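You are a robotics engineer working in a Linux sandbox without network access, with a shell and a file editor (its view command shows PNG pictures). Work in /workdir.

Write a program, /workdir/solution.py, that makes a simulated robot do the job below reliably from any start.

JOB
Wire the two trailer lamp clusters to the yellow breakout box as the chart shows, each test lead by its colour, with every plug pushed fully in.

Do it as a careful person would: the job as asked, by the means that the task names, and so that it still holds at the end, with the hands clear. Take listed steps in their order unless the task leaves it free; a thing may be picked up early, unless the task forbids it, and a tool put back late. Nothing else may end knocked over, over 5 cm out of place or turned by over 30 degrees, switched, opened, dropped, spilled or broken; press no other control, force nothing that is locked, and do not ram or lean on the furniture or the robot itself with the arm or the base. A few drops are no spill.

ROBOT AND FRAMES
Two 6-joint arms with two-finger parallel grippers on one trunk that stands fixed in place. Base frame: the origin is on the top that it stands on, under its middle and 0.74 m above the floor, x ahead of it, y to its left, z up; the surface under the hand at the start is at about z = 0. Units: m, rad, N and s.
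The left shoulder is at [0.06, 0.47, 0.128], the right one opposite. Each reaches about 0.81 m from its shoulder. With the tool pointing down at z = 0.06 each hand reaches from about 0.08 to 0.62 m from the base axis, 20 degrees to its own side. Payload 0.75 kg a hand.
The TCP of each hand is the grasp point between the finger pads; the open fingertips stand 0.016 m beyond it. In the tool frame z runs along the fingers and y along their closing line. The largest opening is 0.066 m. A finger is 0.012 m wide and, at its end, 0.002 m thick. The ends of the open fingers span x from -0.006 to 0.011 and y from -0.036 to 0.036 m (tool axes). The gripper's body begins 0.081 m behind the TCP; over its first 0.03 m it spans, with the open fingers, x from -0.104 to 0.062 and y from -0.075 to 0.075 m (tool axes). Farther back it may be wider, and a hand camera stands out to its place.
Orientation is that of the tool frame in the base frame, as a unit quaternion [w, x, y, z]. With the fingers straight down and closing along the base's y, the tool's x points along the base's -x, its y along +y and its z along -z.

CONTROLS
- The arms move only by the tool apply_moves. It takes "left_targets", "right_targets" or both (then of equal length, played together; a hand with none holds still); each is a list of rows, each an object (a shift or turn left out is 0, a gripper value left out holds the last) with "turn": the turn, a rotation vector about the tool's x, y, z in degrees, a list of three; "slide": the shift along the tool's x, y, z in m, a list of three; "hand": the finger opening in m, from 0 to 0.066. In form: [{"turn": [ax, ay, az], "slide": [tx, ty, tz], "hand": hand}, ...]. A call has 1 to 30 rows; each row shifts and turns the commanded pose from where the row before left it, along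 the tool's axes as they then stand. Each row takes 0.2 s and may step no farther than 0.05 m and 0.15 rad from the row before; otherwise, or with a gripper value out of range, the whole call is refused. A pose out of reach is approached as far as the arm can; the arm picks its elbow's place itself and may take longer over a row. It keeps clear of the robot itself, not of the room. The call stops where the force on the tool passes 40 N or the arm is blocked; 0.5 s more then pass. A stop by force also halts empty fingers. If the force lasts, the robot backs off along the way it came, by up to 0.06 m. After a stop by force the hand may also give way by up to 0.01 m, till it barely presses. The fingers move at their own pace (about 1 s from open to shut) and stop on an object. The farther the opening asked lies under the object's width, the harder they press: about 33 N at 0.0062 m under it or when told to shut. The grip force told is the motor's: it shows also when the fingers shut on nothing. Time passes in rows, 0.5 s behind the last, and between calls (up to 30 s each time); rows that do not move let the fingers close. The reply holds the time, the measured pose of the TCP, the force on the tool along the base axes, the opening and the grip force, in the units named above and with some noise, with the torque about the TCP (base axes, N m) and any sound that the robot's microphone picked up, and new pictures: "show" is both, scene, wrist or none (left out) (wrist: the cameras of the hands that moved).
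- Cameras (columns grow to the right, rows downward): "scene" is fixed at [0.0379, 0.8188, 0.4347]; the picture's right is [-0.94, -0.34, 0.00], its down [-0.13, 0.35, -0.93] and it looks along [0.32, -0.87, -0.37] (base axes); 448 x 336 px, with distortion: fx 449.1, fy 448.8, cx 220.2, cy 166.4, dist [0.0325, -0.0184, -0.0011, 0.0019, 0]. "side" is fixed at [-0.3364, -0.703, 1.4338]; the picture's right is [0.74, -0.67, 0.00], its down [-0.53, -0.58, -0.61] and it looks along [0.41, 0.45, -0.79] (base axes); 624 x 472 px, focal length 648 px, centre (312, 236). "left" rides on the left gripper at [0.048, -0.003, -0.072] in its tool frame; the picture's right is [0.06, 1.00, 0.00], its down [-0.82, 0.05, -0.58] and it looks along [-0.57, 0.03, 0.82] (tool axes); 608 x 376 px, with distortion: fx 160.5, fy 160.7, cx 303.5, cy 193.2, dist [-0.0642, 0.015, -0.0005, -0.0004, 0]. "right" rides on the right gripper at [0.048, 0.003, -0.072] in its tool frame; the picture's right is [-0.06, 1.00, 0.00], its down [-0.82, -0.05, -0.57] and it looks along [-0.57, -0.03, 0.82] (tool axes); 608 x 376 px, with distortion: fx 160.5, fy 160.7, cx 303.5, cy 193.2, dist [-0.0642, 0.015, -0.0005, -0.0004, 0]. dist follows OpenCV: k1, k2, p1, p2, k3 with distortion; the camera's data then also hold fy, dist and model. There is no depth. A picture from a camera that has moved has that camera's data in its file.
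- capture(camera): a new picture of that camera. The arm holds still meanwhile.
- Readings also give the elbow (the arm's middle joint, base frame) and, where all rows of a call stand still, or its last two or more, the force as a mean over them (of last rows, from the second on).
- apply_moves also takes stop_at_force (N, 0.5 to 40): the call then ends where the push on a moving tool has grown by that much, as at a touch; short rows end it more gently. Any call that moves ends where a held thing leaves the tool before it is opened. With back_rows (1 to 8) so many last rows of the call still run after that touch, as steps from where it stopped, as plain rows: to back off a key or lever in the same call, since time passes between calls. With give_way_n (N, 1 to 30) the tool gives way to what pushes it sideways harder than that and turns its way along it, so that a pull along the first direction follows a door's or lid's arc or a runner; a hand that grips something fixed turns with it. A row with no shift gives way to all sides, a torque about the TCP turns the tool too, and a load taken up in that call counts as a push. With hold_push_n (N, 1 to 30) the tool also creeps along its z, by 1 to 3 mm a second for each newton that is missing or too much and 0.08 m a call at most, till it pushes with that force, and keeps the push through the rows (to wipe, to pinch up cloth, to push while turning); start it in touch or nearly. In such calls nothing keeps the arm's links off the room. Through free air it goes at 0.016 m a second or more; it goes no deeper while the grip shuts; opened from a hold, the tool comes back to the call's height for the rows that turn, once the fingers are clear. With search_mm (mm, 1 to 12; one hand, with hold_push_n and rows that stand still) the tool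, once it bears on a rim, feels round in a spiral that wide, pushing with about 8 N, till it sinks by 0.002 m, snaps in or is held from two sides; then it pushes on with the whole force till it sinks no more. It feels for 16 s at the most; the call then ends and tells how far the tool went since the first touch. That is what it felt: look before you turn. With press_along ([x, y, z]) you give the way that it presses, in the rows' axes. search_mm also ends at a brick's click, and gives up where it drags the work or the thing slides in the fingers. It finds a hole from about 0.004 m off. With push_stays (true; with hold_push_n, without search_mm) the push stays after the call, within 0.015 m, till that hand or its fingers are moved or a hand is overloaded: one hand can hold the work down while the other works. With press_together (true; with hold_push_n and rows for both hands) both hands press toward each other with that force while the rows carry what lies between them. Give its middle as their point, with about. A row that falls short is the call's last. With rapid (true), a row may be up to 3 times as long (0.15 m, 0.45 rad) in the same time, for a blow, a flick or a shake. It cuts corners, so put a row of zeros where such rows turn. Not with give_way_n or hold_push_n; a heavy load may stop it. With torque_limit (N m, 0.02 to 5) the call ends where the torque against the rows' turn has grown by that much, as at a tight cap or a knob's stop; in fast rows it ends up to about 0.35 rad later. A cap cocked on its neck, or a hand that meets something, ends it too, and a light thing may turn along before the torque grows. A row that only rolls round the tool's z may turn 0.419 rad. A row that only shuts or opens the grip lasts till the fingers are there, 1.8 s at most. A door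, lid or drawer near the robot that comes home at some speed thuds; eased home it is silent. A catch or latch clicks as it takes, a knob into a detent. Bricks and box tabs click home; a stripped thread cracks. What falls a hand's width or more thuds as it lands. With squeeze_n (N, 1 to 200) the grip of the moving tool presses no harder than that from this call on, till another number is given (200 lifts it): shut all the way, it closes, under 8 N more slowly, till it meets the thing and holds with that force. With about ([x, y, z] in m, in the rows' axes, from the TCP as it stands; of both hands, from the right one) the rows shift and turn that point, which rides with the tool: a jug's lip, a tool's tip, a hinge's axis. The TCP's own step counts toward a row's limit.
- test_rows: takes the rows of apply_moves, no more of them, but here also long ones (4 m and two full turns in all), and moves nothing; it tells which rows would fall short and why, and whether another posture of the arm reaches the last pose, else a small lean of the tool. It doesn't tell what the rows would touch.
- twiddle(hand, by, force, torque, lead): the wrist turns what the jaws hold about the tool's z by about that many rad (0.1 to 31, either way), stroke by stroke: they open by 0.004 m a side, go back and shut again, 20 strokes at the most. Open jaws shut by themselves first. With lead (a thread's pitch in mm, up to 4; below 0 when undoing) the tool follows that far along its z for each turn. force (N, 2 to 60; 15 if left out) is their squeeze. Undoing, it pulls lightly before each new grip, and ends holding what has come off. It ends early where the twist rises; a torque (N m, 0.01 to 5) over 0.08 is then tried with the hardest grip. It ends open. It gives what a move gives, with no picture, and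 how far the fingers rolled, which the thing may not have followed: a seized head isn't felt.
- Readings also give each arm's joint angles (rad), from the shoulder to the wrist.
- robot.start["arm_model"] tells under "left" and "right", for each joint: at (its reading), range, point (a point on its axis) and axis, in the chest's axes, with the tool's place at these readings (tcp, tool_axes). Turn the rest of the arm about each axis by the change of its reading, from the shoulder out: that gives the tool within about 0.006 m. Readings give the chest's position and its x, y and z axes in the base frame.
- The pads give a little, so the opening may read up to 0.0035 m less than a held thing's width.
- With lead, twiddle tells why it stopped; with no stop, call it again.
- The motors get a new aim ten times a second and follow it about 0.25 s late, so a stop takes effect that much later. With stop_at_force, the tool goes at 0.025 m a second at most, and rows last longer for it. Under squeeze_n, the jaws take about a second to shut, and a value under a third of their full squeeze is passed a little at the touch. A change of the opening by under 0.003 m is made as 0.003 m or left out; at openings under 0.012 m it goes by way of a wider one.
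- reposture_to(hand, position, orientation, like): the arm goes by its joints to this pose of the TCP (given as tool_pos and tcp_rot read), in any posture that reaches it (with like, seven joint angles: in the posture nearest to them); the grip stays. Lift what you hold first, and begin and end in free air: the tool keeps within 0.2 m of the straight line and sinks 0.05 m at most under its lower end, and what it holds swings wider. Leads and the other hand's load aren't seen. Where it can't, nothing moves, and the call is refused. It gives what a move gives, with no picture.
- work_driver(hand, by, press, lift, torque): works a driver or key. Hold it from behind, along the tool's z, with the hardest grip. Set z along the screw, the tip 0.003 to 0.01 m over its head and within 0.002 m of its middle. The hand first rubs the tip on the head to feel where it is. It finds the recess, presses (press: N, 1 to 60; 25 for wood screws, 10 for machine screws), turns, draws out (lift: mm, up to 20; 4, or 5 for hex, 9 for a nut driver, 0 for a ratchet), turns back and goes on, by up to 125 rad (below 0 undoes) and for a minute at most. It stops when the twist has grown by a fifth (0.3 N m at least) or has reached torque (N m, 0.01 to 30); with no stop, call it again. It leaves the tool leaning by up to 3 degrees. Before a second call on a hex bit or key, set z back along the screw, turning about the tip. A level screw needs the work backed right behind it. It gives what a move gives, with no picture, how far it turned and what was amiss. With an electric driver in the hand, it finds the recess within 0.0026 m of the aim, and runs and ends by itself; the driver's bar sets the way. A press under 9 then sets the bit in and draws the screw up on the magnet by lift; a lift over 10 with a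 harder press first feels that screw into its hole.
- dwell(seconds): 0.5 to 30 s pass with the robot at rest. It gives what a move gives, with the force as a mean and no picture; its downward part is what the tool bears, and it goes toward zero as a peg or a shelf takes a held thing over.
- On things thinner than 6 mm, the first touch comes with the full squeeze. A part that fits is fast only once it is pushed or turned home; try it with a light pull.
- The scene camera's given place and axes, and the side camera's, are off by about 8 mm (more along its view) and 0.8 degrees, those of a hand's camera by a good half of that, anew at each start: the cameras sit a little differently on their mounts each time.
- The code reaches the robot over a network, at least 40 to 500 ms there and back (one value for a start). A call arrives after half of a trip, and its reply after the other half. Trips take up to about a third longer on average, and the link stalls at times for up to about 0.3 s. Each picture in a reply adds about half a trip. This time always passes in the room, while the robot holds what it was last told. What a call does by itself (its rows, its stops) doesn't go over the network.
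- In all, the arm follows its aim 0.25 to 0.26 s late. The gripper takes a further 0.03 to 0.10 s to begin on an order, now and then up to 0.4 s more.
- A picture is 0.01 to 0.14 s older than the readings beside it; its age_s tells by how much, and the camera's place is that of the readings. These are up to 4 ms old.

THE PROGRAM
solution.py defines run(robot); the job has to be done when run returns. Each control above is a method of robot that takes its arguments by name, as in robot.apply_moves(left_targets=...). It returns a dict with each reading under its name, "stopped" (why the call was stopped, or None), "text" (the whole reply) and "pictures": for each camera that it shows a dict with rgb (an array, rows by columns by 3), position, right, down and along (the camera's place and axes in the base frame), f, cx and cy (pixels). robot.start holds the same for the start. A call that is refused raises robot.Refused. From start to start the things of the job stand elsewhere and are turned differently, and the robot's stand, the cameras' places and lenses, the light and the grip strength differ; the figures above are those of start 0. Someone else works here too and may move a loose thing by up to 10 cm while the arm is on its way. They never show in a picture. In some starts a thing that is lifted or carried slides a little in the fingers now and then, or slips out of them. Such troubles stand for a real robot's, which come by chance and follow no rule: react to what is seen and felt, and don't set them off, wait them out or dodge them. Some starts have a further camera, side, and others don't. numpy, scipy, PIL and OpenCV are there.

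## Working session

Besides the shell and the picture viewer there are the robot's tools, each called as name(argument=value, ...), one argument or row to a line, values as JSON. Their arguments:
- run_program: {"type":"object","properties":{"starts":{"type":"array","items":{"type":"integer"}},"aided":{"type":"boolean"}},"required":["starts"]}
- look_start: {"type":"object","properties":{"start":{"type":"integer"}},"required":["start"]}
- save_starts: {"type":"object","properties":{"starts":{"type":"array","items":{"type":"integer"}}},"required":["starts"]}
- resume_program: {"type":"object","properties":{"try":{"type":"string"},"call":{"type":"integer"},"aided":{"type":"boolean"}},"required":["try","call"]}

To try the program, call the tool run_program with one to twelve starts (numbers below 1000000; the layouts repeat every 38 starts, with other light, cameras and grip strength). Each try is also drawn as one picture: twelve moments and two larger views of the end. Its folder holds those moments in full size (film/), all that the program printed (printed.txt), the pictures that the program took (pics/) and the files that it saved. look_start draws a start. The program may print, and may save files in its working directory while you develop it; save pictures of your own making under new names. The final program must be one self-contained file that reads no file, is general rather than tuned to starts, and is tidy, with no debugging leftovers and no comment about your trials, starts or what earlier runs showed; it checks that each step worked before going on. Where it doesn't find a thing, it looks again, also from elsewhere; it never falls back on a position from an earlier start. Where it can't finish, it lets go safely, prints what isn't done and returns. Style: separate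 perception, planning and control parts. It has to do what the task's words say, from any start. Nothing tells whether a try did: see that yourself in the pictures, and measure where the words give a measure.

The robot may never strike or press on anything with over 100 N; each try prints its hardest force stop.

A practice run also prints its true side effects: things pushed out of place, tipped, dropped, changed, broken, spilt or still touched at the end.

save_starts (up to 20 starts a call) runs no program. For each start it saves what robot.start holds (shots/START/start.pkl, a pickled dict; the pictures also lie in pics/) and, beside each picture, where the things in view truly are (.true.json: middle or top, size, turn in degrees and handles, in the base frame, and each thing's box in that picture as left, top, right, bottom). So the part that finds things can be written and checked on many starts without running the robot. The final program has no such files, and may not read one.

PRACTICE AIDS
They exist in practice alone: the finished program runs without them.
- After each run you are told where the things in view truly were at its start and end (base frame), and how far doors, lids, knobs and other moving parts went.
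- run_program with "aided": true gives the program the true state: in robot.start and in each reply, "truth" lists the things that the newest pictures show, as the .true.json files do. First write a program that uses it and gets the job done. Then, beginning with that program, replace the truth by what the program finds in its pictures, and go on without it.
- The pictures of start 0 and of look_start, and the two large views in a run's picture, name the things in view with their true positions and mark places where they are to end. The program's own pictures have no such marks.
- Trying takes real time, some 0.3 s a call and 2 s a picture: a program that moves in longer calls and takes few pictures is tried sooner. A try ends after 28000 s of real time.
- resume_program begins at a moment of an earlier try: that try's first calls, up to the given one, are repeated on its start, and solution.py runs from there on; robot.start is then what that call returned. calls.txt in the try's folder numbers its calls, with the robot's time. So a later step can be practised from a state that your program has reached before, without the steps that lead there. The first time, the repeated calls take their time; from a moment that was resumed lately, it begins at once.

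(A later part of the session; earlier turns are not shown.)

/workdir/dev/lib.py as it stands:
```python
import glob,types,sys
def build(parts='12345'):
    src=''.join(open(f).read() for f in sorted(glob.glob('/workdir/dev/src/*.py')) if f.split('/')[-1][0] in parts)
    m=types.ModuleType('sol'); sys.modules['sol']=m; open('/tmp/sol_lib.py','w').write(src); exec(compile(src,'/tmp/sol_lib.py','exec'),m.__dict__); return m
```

```bash
cd /workdir; cat dev/src/5_arm.py dev/src/6_plan.py dev/src/7_control.py
```

```text
# ======================================================================================
# Planning: the arms' geometry
# ======================================================================================

# How far the readings may be off: six joint offsets, the tool's place and turn, height, and two joints' sag.
ERROR_SPREAD = np.r_[[0.03] * 6, [0.004] * 3, [0.015] * 3, 0.003, 0.01, 0.01]
MOVING_JOINTS = [0, 1, 3, 4, 5, 6]
JOINT_STIFFNESS = np.array([75, 250, 300, 75, 150, 50.0])


class ArmModel:
    """An arm's kinematics, and the errors by which its readings differ from the truth."""

    def __init__(self, start, name):
        model, chest = start["arm_model"][name], np.array(start["chest position"])
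        self.rest, self.ranges = np.array(model["at"])[MOVING_JOINTS], np.array(model["range"])[MOVING_JOINTS]
        self.points, self.axes = np.array(model["point"])[MOVING_JOINTS] + chest, np.array(model["axis"])[MOVING_JOINTS]
        self.axes = self.axes / np.linalg.norm(self.axes, axis=1)[:, None]
        self.tool = pose(Rotation.from_matrix(np.transpose(model["tool_axes"])).as_matrix(), model["tcp"] + chest)
        self.shoulder, elbow, wrist = self.points[[1, 2, 4]]
        self.wrist = apply(inverse(self.tool), wrist)
        self.span = np.linalg.norm(elbow - self.shoulder) + np.linalg.norm(wrist - elbow)
        self.errors = np.zeros(len(ERROR_SPREAD))

    def forward(self, joints):
        """The tool's pose and the Jacobian at these joint angles."""
        chain, axes, points = np.eye(4), [], []
        for axis, point, angle in zip(self.axes, self.points, joints - self.rest):
            axes.append(chain[:3, :3] @ axis)
            points.append(apply(chain, point))
            rotation = turn(axis * angle)
            chain = chain @ pose(rotation, point - rotation @ point)
        tool = chain @ self.tool
        return tool, np.vstack([np.cross(axes, tool[:3, 3] - points).T, np.transpose(axes)])

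    def solve(self, goal, joints=None):
        """Joint angles that put the tool at a pose, or None."""
        joints = self.rest if joints is None else joints
        for _ in range(40):
            tool, jacobian = self.forward(joints)
            gap = np.r_[goal[:3, 3] - tool[:3, 3], Rotation.from_matrix(goal[:3, :3] @ tool[:3, :3].T).as_rotvec()]
            if abs(gap).max() < 1e-4:
                return joints
            step = np.linalg.lstsq(jacobian, gap, rcond=None)[0]
            joints = joints + step * min(1, 0.3 / abs(step).max())
        return None

    def slack(self, goal):
        """By how much the arm could reach farther than this pose; negative if it cannot get there."""
        slack = self.span - np.linalg.norm(apply(goal, self.wrist) - self.shoulder)
        if slack < 0:
            return slack
        joints = self.solve(goal)
        inside = joints is not None and np.all((joints > self.ranges[:, 0] + 0.1) & (joints < self.ranges[:, 1] - 0.1))
        return slack if inside else -0.1

    def sensitivity(self, joints, reading):
        """How each of the errors shifts and turns the tool."""
        jacobian = self.forward(joints)[1]
        result = np.zeros((6, len(ERROR_SPREAD)))
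        result[:, :6], result[:3, 6:9], result[3:, 9:12], result[2, 12] = jacobian, reading[:3, :3], reading[:3, :3], 1
        for column, joint in ((13, 1), (14, 2)):
            lever = (jacobian[:3, joint] + np.cross(jacobian[3:, joint], -0.12 * reading[:3, 2]))[2]
            result[:, column] = jacobian[:, joint] * lever / 0.4
        return result

    def corrected(self, reading, sensitivity):
        """The tool's true pose at a reading."""
        error = sensitivity @ self.errors
        return moved(reading, error[:3], error[3:])

    def reading_for(self, goal, joints):
        """The reading at which the tool truly has this pose."""
        reading = goal
        for _ in range(2):
            solved = self.solve(reading, joints)
            joints = joints if solved is None else solved
            error = self.sensitivity(joints, reading) @ self.errors
            reading = moved(goal, -error[:3], -error[3:])
        return reading

    def give(self, joints, force, lever):
        """The shift and turn by which the command must lead the tool so that it exerts a force at a lever."""
        jacobian = self.forward(joints)[1]
        return jacobian @ (jacobian.T @ np.r_[force, np.cross(lever, force)] / JOINT_STIFFNESS)


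# ======================================================================================
# Planning: grips, and which plug goes where next
# ======================================================================================

SEATING_TILTS = np.array([30, 35]) * DEG
NARROW_OPEN = 25 * MM
CORD_LENGTH = 0.38
LEAST_SLACK = 12 * MM


def gripper_points():
    """Points on the outside of the fingers, their rail and the bracket above it (tool frame)."""
    sections = [(16, 0, 10, 15), (-3, -7, 14, 24), (-22, -14, 18, 33), (-40, -21, 22, 42), (-60, -28, 28, 48),
                (-66, -26, 26, 75), (-95, -26, 26, 75), (-81, -42, 62, 22), (-95, -104, -70, 24), (-130, -104, -70, 24)]
    return np.array([(x, y, z) for z, x0, x1, half in sections
                     for x in np.linspace(x0, x1, 3) for y in np.linspace(-half, half, 5)]) * MM


GRIPPER = gripper_points()


def grip_on(plug_frame, tilt, twist=0.0, height=0.0):
    """The tool's pose for gripping a plug by its sides, the fingers' heels a little behind its middle."""
    rotation = tilted(tilt, twist)
    heel = turn([0, 0, twist]) @ [-5 * MM, 0, height - HALF_WIDTH]
    return plug_frame @ pose(rotation, heel - rotation @ FINGER_HEEL)


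def backed(tool, distance):
    """A tool pose drawn back along its fingers."""
    return moved(tool, -distance * tool[:3, 2])


def clearance(points, boxes):
    """The least distance of any of the points from any of the boxes (frame, low, high)."""
    gaps = [1.0]
    for frame, low, high in boxes:
        local = apply(inverse(frame), points)
        gaps.append(np.linalg.norm(np.maximum(0, np.maximum(low - local, local - high)), axis=-1).min())
    return min(gaps)


def cord_path(first, second):
    """Roughly where a lead's cord lies between its plugs' poses, seen from above."""
    ends = [apply(frame, [-25 * MM, 0, 0])[:2] for frame in (first, second)]
    t = np.linspace(0, 1, 60)[:, None]
    for handle in np.arange(0.02, 0.3, 0.01):
        path = (ends[0] * (1 - t) ** 3 + 3 * (ends[0] - handle * first[:2, 0]) * (1 - t) ** 2 * t
                + 3 * (ends[1] - handle * second[:2, 0]) * (1 - t) * t ** 2 + ends[1] * t ** 3)
        if np.linalg.norm(np.diff(path, axis=0), axis=1).sum() > CORD_LENGTH - 0.02:
            break
    return path


@dataclass
class Step:
    """Pick a plug up with an arm and seat it in a socket or, if socket is None, lay it down at a pose."""

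    plug: Plug
    arm: object
    tilt: float
    twist: float
    socket: tuple
    goal: np.ndarray
    cost: float


class Scene:
    """What is known of the units, the seated plugs and the loose ones."""

    def __init__(self):
        self.units = make_units()
        self.seated = set()
        self.plugs, self.benches = [], []

    def seat(self, socket):
        return self.units[socket[0]].seat(socket[1])

    def open_sockets(self, colour):
        return [socket for socket in CHART[colour] if socket not in self.seated]

    def obstacles(self, margin=0.0):
        """Boxes (frame, low, high) round the units and the seated plugs."""
        boxes = [(unit.frame, unit.low, unit.high) for unit in self.units.values()]
        boxes += [(self.seat(socket), np.array([-25, -7, -7]) * MM, np.array([13, 7, 7]) * MM) for socket in self.seated]
        return [(frame, low - margin, high + margin) for frame, low, high in boxes]

    def busy_share(self, points, ignore=None):
        """The share of the points (rows of them) at which the nearest view shows something other than bench."""
        middle = points.reshape(-1, 3).mean(0)
        codes = np.full(points.shape[:-1], UNSEEN)
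        for bench in sorted(self.benches, key=lambda b: -np.linalg.norm(b.eye[:2] - middle[:2])):
            seen = bench.codes_at(points)
            codes = np.where(seen != UNSEEN, seen, codes)
        return np.mean(np.where(codes == UNSEEN, 0.1, (codes != BENCH) & (codes != CODE.get(ignore))))

    def clutter(self, plug):
        """How much of the room that the fingers need at a plug is taken by other leads."""
        zone = np.stack(np.meshgrid(np.arange(-18, 15), np.arange(-14, 15), [HALF_WIDTH / MM]), -1)[:, :, 0] * MM
        return self.busy_share(apply(plug.frame, zone), ignore=plug.colour)


class Planner:
    def __init__(self, scene, arms):
        self.scene, self.arms = scene, arms

    def can_grip(self, arm, plug_frame, tilt, twist=0.0):
        tool = grip_on(plug_frame, tilt, twist)
        if abs(wrap(heading(plug_frame) + twist)) > 105 * DEG:
            return False
        if min(clearance(apply(backed(tool, back), GRIPPER), self.scene.obstacles()) for back in (0, 0.02, 0.05)) < 3 * MM:
            return False
        return arm.model.slack(tool) > LEAST_SLACK

    def can_seat(self, arm, socket, tilt):
        return arm.model.slack(grip_on(self.scene.seat(socket), tilt)) > LEAST_SLACK

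    def strain(self, plug, goal, mate):
        """The cost of pulling a lead's plugs far apart, or of crossing its cord, by moving one of them."""
        if mate is None:
            return 0.0
        stretch = max(0.0, np.linalg.norm(goal[:2, 3] - mate[:2, 3]) - 0.26)
        crossed = (plug.place[1] - mate[1, 3]) * (goal[1, 3] - mate[1, 3]) < 0
        return 40 * stretch + 3 * crossed

    def burden(self, colour):
        """The cost of the loose plugs that a lead's cord would lie over once it is wired."""
        path = cord_path(*(self.scene.seat(socket) for socket in CHART[colour]))
        gaps = [np.linalg.norm(path - plug.place, axis=1).min() for plug in self.scene.plugs if plug.colour != colour]
        return sum(2 * np.clip(2 - gap / 0.02, 0, 1) for gap in gaps)

    def seating(self, plug, socket, mate):
        """The step that seats a plug at once, if one arm reaches both it and the socket."""
        goal = self.scene.seat(socket)
        for tilt in SEATING_TILTS:
            arms = [arm for arm in self.arms if self.can_seat(arm, socket, tilt) and self.can_grip(arm, plug.frame, tilt)]
            if arms:
                arm = max(arms, key=lambda a: min(a.model.slack(grip_on(f, tilt)) for f in (goal, plug.frame)))
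                return Step(plug, arm, tilt, 0.0, socket, goal, self.strain(plug, goal, mate))
        return None

    def shifting(self, plug, socket, mate):
        """The step that lays a plug on a free spot from which it can be seated."""
        grips = [(arm, tilt * DEG, twist) for tilt in (30, 15, 45, 0) for twist in (0.0, np.pi) for arm in self.arms]
        grip = next((g for g in grips if self.can_grip(g[0], plug.frame, *g[1:])), None)
        seaters = [arm for arm in self.arms if self.can_seat(arm, socket, SEATING_TILTS[0])]
        if grip is None or not seaters:
            return None
        arm, tilt, twist = grip
        yaw = 0.0 if twist == 0 else np.sign(heading(plug.frame)) * 80 * DEG
        zone = np.stack(np.meshgrid(np.arange(-36, 33, 2), np.arange(-22, 23, 2), [0]), -1)[:, :, 0] * MM
        target = self.scene.seat(socket)
        front = min(unit.frame[0, 3] for unit in self.scene.units.values())
        spots = []
        for x in np.arange(0.2, front - 0.07, 0.015):
            for y in np.arange(-0.24, 0.4, 0.01):
                goal = flat(x, y, yaw, HALF_WIDTH)
                cost = self.strain(plug, goal, mate) + 25 * self.scene.busy_share(apply(goal, zone))
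                cost += 5 * abs(x - (front - 0.11)) + 3 * abs(y - target[1, 3]) + 2 * abs(y - plug.place[1])
                spots.append((cost, goal))
        for cost, goal in sorted(spots, key=lambda spot: spot[0]):
            if arm.model.slack(grip_on(goal, tilt, twist)) > 2 * LEAST_SLACK and self.can_grip(arm, goal, tilt, twist) and \
                    any(other.model.slack(grip_on(goal, SEATING_TILTS[0])) > 2 * LEAST_SLACK for other in seaters):
                return Step(plug, arm, tilt, twist, None, goal, 1 + cost)
        return None

    def steps_for(self, colour):
        """The possible next steps with a lead; its left plug goes to the left one of its sockets."""
        plugs = sorted((plug for plug in self.scene.plugs if plug.colour == colour), key=lambda plug: plug.place[1])
        sockets = sorted(self.scene.open_sockets(colour), key=lambda socket: self.scene.seat(socket)[1, 3])
        ends = [self.scene.seat(socket) for socket in CHART[colour] if socket in self.scene.seated]
        if len(plugs) == 1 and len(sockets) == 2:
            sockets = [min(sockets, key=lambda socket: abs(self.scene.seat(socket)[1, 3] - plugs[0].place[1]))]
        for plug, socket in zip(plugs, sockets):
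            mate = next(iter(ends + [other.frame for other in plugs if other is not plug]), None)
            step = self.seating(plug, socket, mate) or self.shifting(plug, socket, mate)
            if step:
                step.cost += 20 * self.scene.clutter(plug)
                yield step

    def next_step(self, current):
        """The cheapest step; the lead that is in hand at present is preferred."""
        steps = []
        for colour in CHART:
            for step in self.steps_for(colour):
                step.cost += -3 if colour == current else self.burden(colour)
                steps.append(step)
        return min(steps, key=lambda step: step.cost, default=None)


# ======================================================================================
# Control
# ======================================================================================


class Mishap(Exception):
    """A step did not work out."""


class Arm:
    """An arm's latest state. Readings and commands are in the motors' terms; tool is the true pose."""

    def __init__(self, start, name):
        self.name, self.side = name, 1 if name == "left" else -1
        picture = start["pictures"][name]
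        self.model, self.lens = ArmModel(start, name), Lens(picture)
        self.update(start)
        axes = Rotation.from_matrix(np.transpose([picture["right"], picture["down"], picture["along"]]))
        self.mount = inverse(self.reading) @ pose(axes.as_matrix(), picture["position"])
        self.command, self.view = self.reading, None

    def update(self, reply):
        rotation = Rotation.from_quat(np.roll(reply[self.name + "_tcp_rot"], -1))
        self.reading = pose(rotation.as_matrix(), reply[self.name + "_tool_pos"])
        self.joints = np.array(reply[self.name + "_joint angles"])[MOVING_JOINTS]
        self.opening = reply[self.name + "_gripper_width"]

    @property
    def tool(self):
        return self.model.corrected(self.reading, self.model.sensitivity(self.joints, self.reading))

    def rows_through(self, commands, pace):
        """Rows that take the command in straight lines through these poses."""
        rows = []
        for goal in commands:
            shift = goal[:3, 3] - self.command[:3, 3]
            spin = Rotation.from_matrix(self.command[:3, :3].T @ goal[:3, :3]).as_rotvec()
            count = int(max(np.linalg.norm(shift) / pace, np.linalg.norm(spin) / 0.13)) + 1
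            for index in range(count):
                axes = self.command[:3, :3] @ turn(spin * index / count)
                rows.append({"slide": (axes.T @ shift / count).tolist(), "turn": (spin / count / DEG).tolist()})
            self.command = goal
        return rows


class Rig:
    """Moves the arms and keeps their state."""

    def __init__(self, robot):
        self.robot = robot
        self.arms = [Arm(robot.start, name) for name in ("left", "right")]
        self.heard = ""

    def take(self, reply, moving):
        self.heard += str(reply.get("heard", ""))
        for arm in self.arms:
            arm.update(reply)
            if arm.name in reply.get("pictures", {}):
                arm.view = View(arm, reply["pictures"][arm.name]["rgb"])
        if reply["stopped"] or "measured one" in reply["text"]:
            for arm in moving:
                arm.command = arm.reading
            raise Mishap(reply["stopped"] or "a pose was out of reach")

    def anchor(self, arm, goal):
        """Goes to a pose by the joints, which ties the command to a known pose."""
        arm.command = arm.model.reading_for(goal, arm.joints)
        orientation = np.roll(Rotation.from_matrix(arm.command[:3, :3]).as_quat(), 1)
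        reply = self.robot.reposture_to(hand=arm.name, position=arm.command[:3, 3].tolist(), orientation=orientation.tolist(),
                                        like=list(self.robot.start[arm.name + "_joint angles"]))
        self.take(reply, [arm])

    def drive(self, commands, opening=None, look=False, pace=0.04):
        """Takes each arm's command through its poses; opening is given to all of them at the start."""
        rows = {arm: arm.rows_through(path, pace) or [{}] for arm, path in commands.items()}
        length = max(len(each) for each in rows.values())
        if look and length > 1:
            length += 1
        for each in rows.values():
            each.extend({} for _ in range(length - len(each)))
            if opening is not None:
                each[0]["hand"] = float(opening)
        for first in range(0, length, 30):
            targets = {arm.name + "_targets": each[first:first + 30] for arm, each in rows.items()}
            show = "wrist" if look and first + 30 >= length else "none"
            self.take(self.robot.apply_moves(show=show, **targets), rows)

    def move(self, paths, **options):
        """Takes each arm's tool through true poses, to within the joints' friction."""
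        self.drive({arm: [arm.model.reading_for(goal, arm.joints) for goal in path] for arm, path in paths.items()}, **options)

    def steer(self, arm, point, places, **options):
        """Takes a point of the tool through places, making up at each for what it missed the one before by.

        The joints' friction stays the same only while they keep moving one way, so the tool must already
        have come along this line."""
        for place in places:
            self.drive({arm: [moved(arm.command, place - apply(arm.tool, point))]}, **options)

    def set_opening(self, arm, opening, look=False):
        self.drive({arm: []}, opening=opening, look=look)


class Push:
    """Presses a point of the tool along a direction with a chosen force, by leading the soft joints that far."""

    def __init__(self, rig, arm, point, direction):
        self.rig, self.arm, self.point, self.direction = rig, arm, point, direction
        self.command, self.start = arm.command, apply(arm.tool, point)
        self.give = arm.model.give(arm.joints, direction, self.start - arm.tool[:3, 3])

    @property
    def advance(self):
        return (apply(self.arm.tool, self.point) - self.start) @ self.direction

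    def press(self, force, lead=0.0):
        shift = self.direction * (self.advance + lead) + self.give[:3] * force
        self.rig.drive({self.arm: [moved(self.command, shift, self.give[3:] * force)]})
```

```bash
cd /workdir; cat dev/src/8_job.py dev/hooks.py dev/x1.py dev/an.py
```

```text
# ======================================================================================
# The work
# ======================================================================================

CARRY_HEIGHT = 0.095


def note(*words):
    pass


class Job:
    def __init__(self, robot):
        self.rig, self.scene = Rig(robot), Scene()
        self.arms = self.rig.arms
        self.planner = Planner(self.scene, self.arms)

    # ---- Getting to know the cameras and the room

    def calibrate_cameras(self):
        for arm in self.arms:
            self.rig.anchor(arm, pose(tilted(0), [0.24, 0.24 * arm.side, 0.22]))
        shots = {arm: [] for arm in self.arms}
        for opening in (WIDE_OPEN, NARROW_OPEN):
            self.rig.move({arm: [pose(tilted(-25 * DEG), [0.22, 0.025 + 0.225 * arm.side, 0.12])] for arm in self.arms}, opening=opening)
            self.rig.drive({arm: [] for arm in self.arms}, look=True)
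            for arm in self.arms:
                shots[arm].append((arm.opening, arm.view.rgb))
        for arm in self.arms:
            arm.mount, agreement = fit_mount(arm.lens, arm.mount, shots[arm])
            note("mount", arm.name, agreement)

    def sightings_in(self, view, reach):
        return [s for unit in self.scene.units.values()
                for s in sight_marks(view, unit, inverse(view.camera) @ unit.frame, reach, self.scene.seated)]

    def survey(self):
        units = self.scene.units
        self.rig.move({arm: [pose(tilted(45 * DEG), [0.29, 0.035 + 0.13 * arm.side, 0.15])] for arm in self.arms},
                      opening=WIDE_OPEN, look=True)
        sightings = []
        for arm in self.arms:
            for unit in (units["box"], units[arm.name]):
                score, in_camera = search_face(arm.view, unit, rolls=(-6, -3, 0, 3, 6), rise=40)
                frame = arm.view.camera @ in_camera
                unit.frame = flat(*frame[:2, 3])
                seen = sight_marks(arm.view, unit, in_camera, 8, least=0.6)
                note("search", arm.name, unit.name, score, len(seen), frame[:3, 3])
                sightings += seen
        calibrate(sightings)
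        views = [arm.view for arm in self.arms]
        for targets in ((("left", 0.0), ("box", -0.08)), (("box", 0.05), ("right", 0.0))):
            goals = [units[name].frame @ pose(tilted(45 * DEG), [-0.085, offset, 0.115]) for name, offset in targets]
            if goals[1][1, 3] > 0.03:
                goals[1][1, 3] = 0.03
            self.rig.move({arm: [goal] for arm, goal in zip(self.arms, goals)}, look=True)
            views += [arm.view for arm in self.arms]
        for reach in (12, 4):
            sightings = [s for view in views for s in self.sightings_in(view, reach)]
            calibrate(sightings)
        errors = [np.linalg.norm(s.view.project(apply(s.unit.frame, s.point)) - s.pixel) for s in sightings]
        note("calibrated", len(sightings), np.median(errors), [(*u.frame[:2, 3], heading(u.frame) / DEG) for u in units.values()])

    # ---- Looking at the bench

    def raised(self, arm):
        """The tool's pose drawn up to where it clears the plugs and cords."""
        tool = arm.tool
        return backed(tool, max(0.0, CARRY_HEIGHT - tool[2, 3]) / max(0.5, -tool[2, 2]))

    def parked(self, arm):
        return pose(tilted(5 * DEG), [0.24, 0.04 + 0.36 * arm.side, 0.24])

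    def overview(self):
        scene = self.scene
        scene.benches, found = [], []
        for x, tilt, spread in ((0.29, 12, 0.16), (0.22, 0, 0.22), (0.31, 20, 0.11), (0.3, 10, 0.26)):
            self.rig.move({arm: [self.raised(arm), pose(tilted(tilt * DEG), [x, 0.045 + spread * arm.side, 0.2])] for arm in self.arms},
                          opening=WIDE_OPEN, look=True)
            for arm in self.arms:
                bench = BenchView(arm.view, scene.obstacles(3 * MM))
                scene.benches.append(bench)
                found += [plug for colour in CHART if scene.open_sockets(colour) for plug in bench.plugs(colour)]
            scene.plugs = [plug for colour in CHART
                           for plug in distinct([p for p in found if p.colour == colour])[:len(scene.open_sockets(colour))]]
            if sum(plug.score > 0.62 for plug in scene.plugs) + len(scene.seated) == len(COLOUR_OF):
                break

    # ---- Picking and laying

    def hover(self, step):
        """Goes to just over a plug and finds it anew from there."""
        arm, plug = step.arm, step.plug
        paths = {other: [self.parked(other)] for other in self.arms if other is not arm}
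        for _ in range(4):
            if not self.planner.can_grip(arm, plug.frame, step.tilt, step.twist):
                break
            above = backed(grip_on(plug.frame, step.tilt, step.twist), 0.06)
            paths[arm] = [backed(above, 0.03), above]
            self.rig.move(paths, look=True)
            paths = {}
            bench = BenchView(arm.view, self.scene.obstacles(3 * MM))
            seen = min(bench.plugs(plug.colour, plug.place), key=lambda p: np.linalg.norm(p.place - plug.place), default=None)
            if seen is None:
                break
            note("hover", seen.score, (seen.place - plug.place) / MM, wrap(heading(seen.frame) - heading(plug.frame)) / DEG)
            close = np.linalg.norm(seen.place - plug.place) < 12 * MM and abs(wrap(heading(seen.frame) - heading(plug.frame))) < 12 * DEG
            plug = seen
            if close:
                return plug
        raise Mishap(f"the {plug.colour} plug was not where it could be gripped")

    def pick(self, step):
        """Grips a plug. Returns its pose in the tool's frame."""
        arm, plug = step.arm, self.hover(step)
        tool = grip_on(plug.frame, step.tilt, step.twist)
        self.rig.move({arm: [backed(tool, 0.03)]}, opening=NARROW_OPEN)
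        heel = apply(tool, FINGER_HEEL)
        self.rig.steer(arm, FINGER_HEEL, [heel - back * MM * tool[:3, 2] for back in (16, 7, 0)])
        note("down", (apply(arm.tool, FINGER_HEEL) - heel) / MM)
        self.rig.set_opening(arm, 0.0, look=True)
        held = inverse(arm.tool) @ plug.frame
        note("grip", arm.opening, held[:3, 3] / MM)
        if not 10 * MM < arm.opening < 13.3 * MM:
            raise Mishap(f"the grip on the {plug.colour} plug is not clean")
        along = held[:3, 0] * [1, 0, 1] / np.linalg.norm(held[[0, 2], 0])
        across = np.array([0, np.sign(held[1, 1]), 0])
        return pose(np.c_[along, across, np.cross(along, across)], held[:3, 3] * [1, 0, 1])

    def lay(self, step, held):
        arm = step.arm
        tool = moved(step.goal @ inverse(held), [0, 0, 1.5 * MM])
        over = moved(tool, [0, 0, CARRY_HEIGHT - tool[2, 3]])
        self.rig.move({arm: [self.raised(arm), over, moved(tool, [0, 0, 0.02])]})
        self.rig.steer(arm, np.zeros(3), [tool[:3, 3] + [0, 0, 8 * MM], tool[:3, 3]])
        self.rig.set_opening(arm, NARROW_OPEN)

    # ---- Seating

    def check_hold(self, arm, colour, held):
        """Looks at the held plug against the bench. Returns its pose in the tool's frame."""
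        bench = BenchView(arm.view, [])
        shift = front_edge_shift(arm.view, bench.all_codes, colour, held)
        note("hold", arm.opening, None if shift is None else shift / MM)
        if arm.opening < 10 * MM or shift is None:
            raise Mishap(f"the {colour} plug is no longer held well")
        return moved(held, shift)

    def locate(self, arm, unit, frame, reach, spread):
        sightings = sight_marks(arm.view, unit, inverse(arm.view.camera) @ frame, reach, self.scene.seated)
        if not sightings:
            return frame, []
        found, agreed = fit_unit(sightings, frame, spread)
        note("locate", len(sightings), len(agreed), (found - frame)[:3, 3] / MM, (heading(found) - heading(frame)) / DEG)
        return found, agreed

    def push_home(self, arm, tip, frame, hole):
        push = Push(self.rig, arm, tip, frame[:3, 0])
        gap = (hole - push.start) @ push.direction
        self.rig.heard = ""
        force, trace = 2.0, []
        push.press(force, gap + MM)
        while "snap" not in self.rig.heard:
            depth = push.advance - gap
            trace.append(f"{force:.0f}:{depth / MM:.1f}")
            if (force > 9 and depth < 3 * MM) or force > 32 or depth > PIN + 5 * MM:
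                break
            before = push.advance
            push.press(force)
            if push.advance - before < 1.5 * MM:
                force += 2
        note("push", " ".join(trace), "end", force, (push.advance - gap) / MM, self.rig.heard)
        push.press(0.0)
        return push.advance - gap

    def seat(self, step, held):
        arm, colour = step.arm, step.plug.colour
        unit, label = self.scene.units[step.socket[0]], step.socket[1]
        held = self.check_hold(arm, colour, held)
        path = [self.raised(arm)]
        for offset in np.array([(0, 0), (0, 0), (0, 2.5), (0, -2.5), (2.5, 0), (-2.5, 0)]) * MM:
            ahead = unit.frame @ pose(place=unit.sockets[label] * [1, 1, 0])
            self.rig.move({arm: path + [ahead @ pose(tilted(5 * DEG), [-0.14, 0, 0.1])]}, look=True)
            held = self.check_hold(arm, colour, held)
            self.rig.move({arm: [ahead @ pose(tilted(45 * DEG), [-0.085, 0, 0.115])]}, look=True)
            frame, agreed = self.locate(arm, unit, unit.frame, 10, [0.01, 0.01, 0.002, 0.05])
            if len(agreed) < 3:
                raise Mishap(f"the {unit.name} unit was not found")
            unit.frame = flat(*frame[:2, 3], heading(frame))
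            tip = apply(held, PIN_TIP)
            way = frame[:3, :3] @ [1, 0, -0.2]
            touching = frame @ pose(place=unit.sockets[label] - PIN_TIP) @ inverse(held)
            self.rig.move({arm: [moved(touching, -0.05 * way), moved(touching, -0.02 * way)]}, look=True)
            frame, _ = self.locate(arm, unit, frame, 5, [0.001, 0.002, 0.002, 0.002])
            hole = apply(frame, unit.sockets[label] + [0, *offset])
            self.rig.steer(arm, tip, [hole - back * MM * way for back in (12, 7, 4, 1)])
            note("aim", (apply(arm.tool, tip) - hole + MM * way) / MM, np.round(arm.tool @ held, 3)[1:3, 0] / DEG)
            depth = self.push_home(arm, tip, frame, hole)
            if "snap" in self.rig.heard:
                self.rig.set_opening(arm, NARROW_OPEN)
                self.scene.seated.add(step.socket)
                return
            if depth > 3 * MM:
                raise Mishap(f"the {colour} plug did not go fully in")
            path = [moved(arm.tool, -0.04 * way)]
        raise Mishap(f"the {colour} plug did not find its socket")

    def let_go(self, arm):
        self.rig.set_opening(arm, NARROW_OPEN)

    def work(self):
        self.calibrate_cameras()
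        self.survey()
        current = None
        for _ in range(22):
            if len(self.scene.seated) == len(COLOUR_OF):
                break
            self.overview()
            step = self.planner.next_step(current)
            if step is None:
                break
            current = step.plug.colour
            note("STEP", current, step.arm.name, step.socket, step.plug.place, heading(step.plug.frame) / DEG, step.goal[:2, 3], step.cost)
            try:
                held = self.pick(step)
                if step.socket:
                    self.seat(step, held)
                else:
                    self.lay(step, held)
            except Mishap as mishap:
                note("MISHAP", mishap)
                self.let_go(step.arm)
            self.rig.move({step.arm: [self.raised(step.arm)]})
        self.rig.move({arm: [self.raised(arm), self.parked(arm)] for arm in self.arms})


def run(robot):
    Job(robot).work()


# ---- dev hooks
import pickle as _pk, time as _time
_LOG=[]; _NOTES=[]; _N=[0]; _JOB=[None]; _T=[0]
def _fmt(w):
    if isinstance(w,(float,np.floating)): return '%.3g'%w
    if isinstance(w,(np.ndarray,list,tuple)): return '('+','.join(_fmt(x) for x in w)+')'
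    return str(w)
def note(*words):
    _NOTES.append((_N[0],_T[0],[str(w) if isinstance(w,Exception) else w for w in words])); open('notes.txt','a').write('%d t%.0f '%(_N[0],_T[0])+' '.join(_fmt(w) for w in words)+'\n')
class _Spy:
    def __init__(s,r): s._r=r; s.start=r.start; s.Refused=r.Refused; _LOG.append(dict(name='start',reply=r.start))
    def __getattr__(s,name):
        def call(**kw):
            r=getattr(s._r,name)(**kw); _N[0]+=1; _T[0]=r.get('time_s',_T[0])
            e=dict(name=name,n=_N[0],kw={k:v for k,v in kw.items() if not k.endswith('targets')},reply={k:v for k,v in r.items() if k!='pictures'})
            e['pics']={c:cv2.imencode('.png',p['rgb'])[1] for c,p in r.get('pictures',{}).items()}
            j=_JOB[0]
            if j: e['cmd']={a.name:a.command.copy() for a in j.arms}; e['units']={n:u.frame for n,u in j.scene.units.items()}; e['seated']=set(j.scene.seated); e['cal']={a.name:(a.mount,a.model.errors) for a in j.arms}
            _LOG.append(e)
            if r.get('heard') and 'snap' not in str(r['heard']): note('HEARD',r['heard'])
            if r.get('stopped'): note('STOPPED',r['stopped'])
            return r
        return call
_init=Job.__init__
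def _init2(s,robot): _init(s,robot); _JOB[0]=s
Job.__init__=_init2
_run=run
def run(robot):
    t=_time.process_time()
    try: _run(_Spy(robot))
    finally:
        _pk.dump((_LOG,_NOTES),open('log2.pkl','wb'))
        c=lambda k:sum(n[2][0]==k for n in _NOTES)
        print('seated',len(_JOB[0].scene.seated),'steps',c('STEP'),'pushes',c('push'),'mishaps',c('MISHAP'),'calls',_N[0],'t',_T[0],'cpu %.0f'%(_time.process_time()-t))
def restore(robot,name,n):
    L,N=_pk.load(open(f'/workdir/runs/{name}/log2.pkl','rb')); e=[x for x in L if x.get('n')==n][0]; now=robot.start; robot.start=L[0]['reply']
    job=Job(robot); _N[0]=n; robot.start=L[0]['reply']
    for a in job.arms: a.update(now); a.mount,a.model.errors=e['cal'][a.name]; a.command=e['cmd'][a.name]
    for k,u in job.scene.units.items(): u.frame=e['units'][k]
    job.scene.seated=set(e['seated']); return job
def truth(*names): return [(t['name'][:3],np.round(np.array(t['centre'])*1e3).tolist(),t['yaw'],t['tilt']) for t in _LOG[-1]['reply'].get('truth',[]) if t['name'].split()[0] in names and t['name'].endswith('plug') and t['centre'][2]>0.02]
def _run(robot):
    np.set_printoptions(precision=1,suppress=True,linewidth=200)
    job=restore(robot,'015_start2',92); rig=job.rig; arm=job.arms[0]; fr=job.scene.units['left'].frame; d=fr[:3,0]
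    tip=apply(inverse(grip_on(np.eye(4),30*DEG)),PIN_TIP); T0=arm.tool; C0=arm.command; p0=apply(T0,tip); lever=p0-T0[:3,3]
    def cmd(F,extra=np.zeros(3),spin=np.zeros(3)):
        g=arm.model.give(arm.joints,F,lever); adv=(apply(arm.tool,tip)-p0)@d
        return moved(C0,d*adv+g[:3]+extra,g[3:]+spin)
    def go(name,cs,look=False):
        rig.drive({arm:cs},look=look); print(name,(apply(arm.tool,tip)-p0)*1e3,np.array(_LOG[-1]['reply']['left_force']),rig.heard,truth('yellow','black') if look else '')
    for F in (4,8,11,13,15): go(F,[cmd(d*F)])
    y,z=fr[:3,1],fr[:3,2]
    for F,a in ((15,3),(15,5),(15,7),(17,5),(17,7),(19,5)):
        go(('wiggle',F,a),[cmd(d*F+a*(np.cos(t)*y+np.sin(t)*z)) for t in np.arange(0,4*np.pi,np.pi/3)]+[cmd(d*F)],True)
        if rig.heard: break
from common import *
import lib,types,sys
S=lib.build('1234567'); from sol import *
np.set_printoptions(precision=1,suppress=True,linewidth=200)
class Run:
    def __init__(s,name):
        s.L,s.N=pickle.load(open(f'/workdir/runs/{name}/log2.pkl','rb')); s.st=s.L[0]['reply']; s.A={h:Arm(s.st,h) for h in('left','right')}
    def arm(s,n,h):
        a=s.A[h]; e=s.L[n]; a.update(e['reply']); a.mount,a.model.errors=e['cal'][h]; a.command=e['cmd'][h]; return a
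    def view(s,n,h): return View(s.arm(n,h),cv2.imdecode(s.L[n]['pics'][h],1))
    def rgb(s,n,h): return cv2.imdecode(s.L[n]['pics'][h],1)[::-1,::-1].copy()
    def scene(s,n):
        sc=Scene(); sc.seated=s.L[n]['seated']
        for k,u in sc.units.items(): u.frame=s.L[n]['units'][k]
        return sc
    def truth(s,n,name): return [t for t in s.L[n]['reply'].get('truth',[]) if t['name']==name]
    def step(s,n): return [x[2] for x in s.N if x[0]<=n and x[2][0]=='STEP'][-1]
    def notes(s,k): return [x for x in s.N if x[2][0]==k]
def rv(A,B): return Rotation.from_matrix(A[:3,:3]@B[:3,:3].T).as_rotvec()/DEG
def tag(im,t): cv2.putText(im,str(t),(5,18),0,0.6,(255,0,255),2); return im
def show(R,items,cols=2,box=None,z=1):
    o=[]
    for n,h in items:
        im=R.rgb(n,h)
        if box: im=im[box[1]:box[3],box[0]:box[2]]
        o.append(tag(cv2.resize(im,None,fx=z,fy=z,interpolation=cv2.INTER_CUBIC),f'{n}{h[0]}'))
    save('a',grid(o,cols))
```

```bash
cd /workdir; cat dev/common.py dev/lib.py dev/a1.py; ls runs; ls runs/015_start2; cat runs/015_start2/notes.txt | cut -c1-220 | head -150
```

```text
import pickle, json, numpy as np, cv2, glob, os
def start(i): return pickle.load(open(f'/workdir/shots/{i}/start.pkl','rb'))
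def truth(i):
    out={}
    L=[]
    for f in glob.glob(f'/workdir/shots/{i}/pics/*.true.json'):
        for t in json.load(open(f))['things']:
            k=(t['name'],tuple(t['centre']) if 'centre' in t else None)
            if k not in out: out[k]=t
    return list(out.values())
def save(name,rgb,s=1,interp=cv2.INTER_CUBIC):
    if s!=1: rgb=cv2.resize(rgb,None,fx=s,fy=s,interpolation=interp)
    cv2.imwrite(f'/workdir/view/{name}.png',rgb[...,::-1] if rgb.ndim==3 else rgb)
def grid(ims,cols):
    h=max(i.shape[0] for i in ims); w=max(i.shape[1] for i in ims)
    rows=(len(ims)+cols-1)//cols
    o=np.zeros((rows*h,cols*w,3),np.uint8)
    for k,i in enumerate(ims):
        if i.ndim==2: i=np.dstack([i]*3)
        o[k//cols*h:k//cols*h+i.shape[0],k%cols*w:k%cols*w+i.shape[1]]=i
    return o
def load(run):
    d=glob.glob(f'/workdir/runs/{run:03d}_*')[0]
    return pickle.load(open(d+'/log.pkl','rb'))
def crop(L,i,c,x0,y0,w,h,s):
    im=L[i][2]['pictures'][c]['rgb']
    if c in('left','right'): im=im[::-1,::-1]
    im=cv2.resize(im[y0:y0+h,x0:x0+w],None,fx=s,fy=s,interpolation=cv2.INTER_CUBIC); cv2.putText(im,f'{i}{c}',(5,20),0,0.7,(255,0,255),2); return im
import glob,types,sys
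def build(parts='12345'):
    src=''.join(open(f).read() for f in sorted(glob.glob('/workdir/dev/src/*.py')) if f.split('/')[-1][0] in parts)
    m=types.ModuleType('sol'); sys.modules['sol']=m; open('/tmp/sol_lib.py','w').write(src); exec(compile(src,'/tmp/sol_lib.py','exec'),m.__dict__); return m
from an import *
R=Run('015_start2')
for (n0,_,w),(n1,_,p) in list(zip(R.notes('aim'),R.notes('push')))[:7]:
    st=R.step(n0); h=st[2]; T0=R.arm(n0,h).tool; F0=np.array(R.L[n0]['reply'][h+'_force']); print(n0,st[1:4],'aim',w[1],w[2],'F0',F0)
    for n in range(n0+1,n1+2,2):
        a=R.arm(n,h); print('   ',(a.tool-T0)[:3,3]*1e3,rv(a.tool,T0),'cmd',(a.command-a.reading)[:3,3]*1e3,'F',np.array(R.L[n]['reply'][h+'_force']))
003_start0
004_start0
005_start0
006_start0
007_start0
007_start1
007_start14
007_start32
008_start0
009_start0
010_start0
011_start0
012_start0
013_start2
013_start20
013_start27
013_start33
013_start5
013_start9
014_start2
014_start20
014_start9
015_start2
015_start20
015_start9
016_start2
calls.txt
film
film.png
log2.pkl
notes.txt
pics
printed.txt
solution.py
6 t8 mount left 0.912
6 t8 mount right 0.941
7 t13 search left box 0.719 12 (0.44,0.0433,-0.0125)
7 t13 search left left 0.824 8 (0.44,0.259,-0.0211)
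7 t13 search right box 0.761 12 (0.438,0.0507,-0.00584)
7 t13 search right right 0.841 7 (0.451,-0.158,-0.00292)
9 t24 calibrated 141 0.159 ((0.458,0.272,2.39),(0.435,0.0595,0.101),(0.444,-0.15,0.564))
10 t28 STEP black left (box,58L) (0.382,0.301) 38 (0.422,0.144) 3.24
11 t32 hover 0.868 (-2,1) 1
15 t36 down (-0.797,0.268,0.987)
16 t37 grip 0.0121 (2.48,-0.0397,13.9)
16 t37 hold 0.0121 (-0.414,0,-0.281)
17 t40 hold 0.0121 (2.64e-14,-0,1.81e-14)
18 t42 locate 10 10 (0.124,-0.329,0.203) -0.183
23 t47 aim (-0.0287,1.24,-0.739) (0.344,-1.15)
34 t56 push 2:0.4 4:0.4 6:0.5 6:2.6 6:4.6 6:6.9 8:7.6 10:8.8 12:9.5 12:11.8 end 14 13.2 snap
38 t62 STEP black left (left,TAIL) (0.353,0.343) 39 (0.445,0.271) -3
39 t66 hover 0.752 (-5,-2.5) 179
39 t66 MISHAP the black plug was not where it could be gripped
42 t70 STEP black left (left,TAIL) (0.352,0.342) 39 (0.445,0.271) -3
43 t74 hover 0.75 (-3.5,0) -180
43 t74 MISHAP the black plug was not where it could be gripped
46 t79 STEP black left (left,TAIL) (0.353,0.343) 39 (0.445,0.271) -3
47 t83 hover 0.755 (-4.5,-1.5) 179
47 t83 MISHAP the black plug was not where it could be gripped
50 t88 STEP black left (left,TAIL) (0.353,0.343) 39 (0.445,0.271) -3
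51 t92 hover 0.835 (-4,-1) 0
55 t96 down (-1.18,-0.109,1.08)
56 t97 grip 0.0121 (2.04,-0.938,14.1)
56 t97 hold 0.0121 (-0.413,0,-0.282)
57 t100 hold 0.0121 (0.0823,-0,0.0567)
58 t102 locate 6 6 (-0.0347,-0.0385,-0.144) 0.155
63 t107 aim (-0.308,-0.569,-0.13) (2.64,-1.09)
75 t117 push 2:2.1 4:2.6 6:3.1 8:3.5 10:4.3 10:7.2 12:8.3 14:8.7 16:9.1 18:9.5 20:10.2 end 20 13.2 snap
79 t122 STEP yellow left (left,TURN) (0.333,0.12) 3 (0.443,0.317) 2.4
80 t126 hover 0.813 (-2,1.5) -2
84 t130 down (-2.08,-1.18,2.28)
85 t131 grip 0.0121 (3.85,3.53,14.7)
85 t131 hold 0.0121 (-1.59,0,-1.05)
86 t134 hold 0.0121 (-0.248,0,-0.169)
87 t136 locate 4 4 (1.32,-0.756,-0.764) 0.529
88 t137 locate 2 2 (0.137,-0.058,1.59) -0.00143
92 t141 aim (1.31,0.307,0.124) (3.09,-1.2)
109 t155 push 2:1.8 4:2.0 6:2.6 8:3.6 10:4.1 12:4.7 14:5.7 14:7.7 16:7.9 18:8.7 20:8.8 22:9.6 22:11.5 22:13.7 22:15.4 22:17.0 22:21.4 end 22 21.4 
110 t156 MISHAP the yellow plug did not go fully in
116 t169 STEP yellow left (box,L) (0.337,0.077) -51 (0.422,0.11) -3
117 t173 hover 0.787 (0.5,0.5) 0
121 t177 down (0.367,-0.346,3.51)
122 t178 grip 0.0121 (5.63,6.29,14.7)
122 t178 hold 0.0121 (-0.253,0,-0.162)
123 t182 hold 0.0121 (-0.252,0,-0.163)
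124 t184 locate 9 9 (-0.351,0.458,-0.0994) 0.127
129 t189 aim (0.0712,1.01,-0.685) (0.401,-0.688)
142 t200 push 2:5.0 4:5.1 6:5.6 8:6.3 10:6.8 10:9.3 12:10.0 12:12.6 14:13.4 16:13.8 18:14.7 20:15.6 end 20 19.6 snap
149 t214 STEP green right (right,TURN) (0.365,-0.032) 0 (0.432,-0.196) 3.48
150 t218 hover 0.86 (-0.5,4.5) 2
154 t222 down (-0.0476,1.52,2.31)
155 t223 grip 0.0121 (3.33,-2.56,14.6)
155 t223 hold 0.0121 (-0.418,0,-0.274)
156 t226 hold 0.0121 (2.66e-14,-0,1.77e-14)
157 t228 locate 6 6 (1.32,0.304,-0.301) -0.312
158 t230 locate 1 1 (0.0526,0.441,0.545) 0.000559
162 t233 aim (-0.427,-1.65,-0.645) (0.229,-0.745)
175 t244 push 2:1.8 4:2.1 6:3.5 8:4.5 8:6.3 10:7.6 12:8.4 14:8.9 16:9.5 18:9.6 20:10.0 22:11.5 end 22 16.4 snap
182 t258 STEP green right (box,R) (0.364,0.018) 41 (0.422,0.00861) -3
183 t262 hover 0.847 (0,-1.5) -2
187 t266 down (-0.706,0.962,2.52)
188 t267 grip 0.0121 (4.15,-3.63,14.3)
188 t267 hold 0.0121 (-0.755,0,-0.49)
189 t270 hold 0.0121 (0.0834,-0,0.0552)
190 t272 locate 5 5 (0.303,0.545,0.25) -0.229
195 t278 aim (2.34,-1.27,0.723) (-0.516,-0.516)
206 t287 push 2:2.6 4:2.6 6:2.6 6:4.1 8:5.4 8:7.8 8:9.7 10:10.1 12:10.8 12:12.4 end 12 14.8 snap
213 t301 STEP brown left None (0.378,0.202) -11 (0.32,0.02) 4.6
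214 t304 hover 0.84 (-0.5,1) 0
218 t308 down (-0.817,-1.18,2.2)
219 t309 grip 0.0121 (4.57,4.1,14)
228 t326 STEP brown left (box,58R) (0.364,0.257) 79 (0.422,-0.0248) 0.92
229 t331 hover 0.867 (-2.5,-1.5) -1
233 t335 down (-0.00108,0.197,0.829)
234 t336 grip 0.0121 (2.44,-1.92,13.3)
234 t336 hold 0.0121 (-0.413,0,-0.282)
235 t340 hold 0.0121 (2.63e-14,-0,1.81e-14)
236 t342 locate 6 6 (-0.62,-1.41,0.892) -0.489
237 t343 locate 2 2 (0.283,0.352,-0.0613) 0.00539
241 t347 aim (-0.13,-0.177,-0.135) (-0.63,-0.917)
255 t358 push 2:2.4 4:2.6 6:2.9 6:4.9 8:5.0 8:6.6 8:8.4 10:8.7 12:9.6 14:10.0 16:10.2 16:12.8 16:15.6 end 16 18.7 snap
262 t372 STEP brown left None (0.324,-0.0155) -87 (0.275,-0.02) -1.29
263 t377 hover 0.861 (0,-3.5) 3
267 t381 down (0.87,0.0188,3.74)
268 t382 grip 0.0121 (6.09,-2.32,14.8)
277 t400 STEP brown right (right,TAIL) (0.254,-0.006) -73 (0.432,-0.15) 0
278 t405 hover 0.8 (5.5,-6) -1
282 t409 down (-3.33,4.77,2.97)
283 t410 grip 0.0121 (0.867,-1.19,16.5)
283 t410 hold 0.0121 (-0.996,0,-0.669)
284 t412 hold 0.0121 (-1.24,0,-0.85)
285 t413 MISHAP the right unit was not found
286 t414 HEARD thud
291 t426 STEP brown right (right,TAIL) (0.274,-0.022) -70 (0.432,-0.15) 0
292 t431 hover 0.859 (4,-2) -1
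296 t435 down (-2.79,3.72,2.58)
297 t436 grip 0.0121 (1.81,-1.32,15.9)
297 t436 hold 0.0121 (-1.5,0,-0.995)
298 t438 hold 0.0121 (0.0823,-0,0.0567)
299 t439 MISHAP the right unit was not found
305 t454 STEP brown right (right,TAIL) (0.273,-0.0125) -63 (0.432,-0.15) 0
306 t458 hover 0.765 (5,-4) -3
310 t462 down (-1.26,1.79,2.43)
311 t463 grip 0.016 (1.73,0.346,15.8)
311 t463 MISHAP the grip on the brown plug is not clean
317 t478 STEP brown right (right,TAIL) (0.273,-0.0135) -63 (0.432,-0.15) 0
318 t482 hover 0.799 (5,-3.5) -2
322 t486 down (-0.457,4.61,2.87)
323 t488 grip 0.0121 (0.0144,2.52,17.1)
323 t488 hold 0.0121 (-2.73,0,-1.85)
324 t491 hold 0.0121 (0.324,-0,0.234)
325 t493 locate 6 6 (1.31,-2.29,-0.313) 2.02
330 t498 aim (-0.665,1.5,0.108) (5.16,-0)
341 t508 push 2:3.8 2:5.4 4:6.3 6:7.2 6:8.8 6:10.7 8:11.8 10:12.5 12:13.2 14:14.5 end 14 16.5 snap
348 t522 STEP blue left (left,FOG) (0.372,-0.058) 1 (0.449,0.224) 3.35
349 t527 hover 0.875 (1.5,-1) 1
353 t531 down (-1.76,-0.935,1.47)
354 t532 grip 0.0121 (2.67,2.87,14.2)
354 t532 hold 0.0121 (-0.663,0,-0.448)
355 t535 hold 0.0121 (0.0825,-0,0.0565)
356 t538 locate 3 3 (7.44,8.39,-1.42) -7.2
361 t543 aim (-0.533,1.14,-0.847) (-3.9,-1.38)
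366 t547 push 2:-0.5 4:-0.5 6:-0.5 8:-0.5 10:-0.4 end 10 -0.448 
368 t550 hold 0.0121 (0.165,-0,0.113)
369 t552 locate 4 4 (-1.67,-0.403,0.217) 1.14
370 t554 locate 2 2 (0.105,-1.05,0.781) 0.00124
374 t558 aim (-0.525,0.709,-0.233) (-2.98,-1.2)
390 t571 push 2:1.7 4:2.0 6:2.8 8:3.6 10:4.5 12:5.1 12:6.8 14:8.0 16:8.3 18:9.2 18:11.3 20:12.5 22:13.7 22:15.7 22:17.7 22:19.4 end 22 19.4 
391 t572 MISHAP the blue plug did not go fully in
397 t584 STEP blue left (box,54G) (0.38,-0.071) -54 (0.422,0.0759) -1.47
398 t588 hover 0.888 (3.5,-4.5) 3
402 t592 down (-1.89,-2.12,2.14)
403 t593 grip 0.0121 (4.99,-2.6,13.5)
403 t593 hold 0.0121 (1.76,-0,1.15)
404 t596 STOPPED stopped in row 11 (left hand): the force on the tool passed its limit at 40 N (the readings are from after the stop); the commanded pose is now the measured one
404 t596 MISHAP stopped in row 11 (left hand): the force on the tool passed its limit at 40 N (the readings are from after the stop); the commanded pose is now the measured one
410 t609 STEP blue left (box,54G) (0.326,0.044) -35 (0.422,0.0759) -2
411 t612 hover 0.855 (0.5,-0.5) 2
415 t616 down (-1.63,-1.23,3.25)
416 t618 grip 0.0121 (4.05,5.44,15.5)
416 t618 hold 0.0121 (-0.671,0,-0.436)
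417 t620 hold 0.0121 (2.67e-14,-0,1.76e-14)
418 t623 locate 5 5 (2.65,-0.187,0.0386) 1.61
419 t624 locate 1 1 (0.0502,0.222,0.696) -0.000199
```

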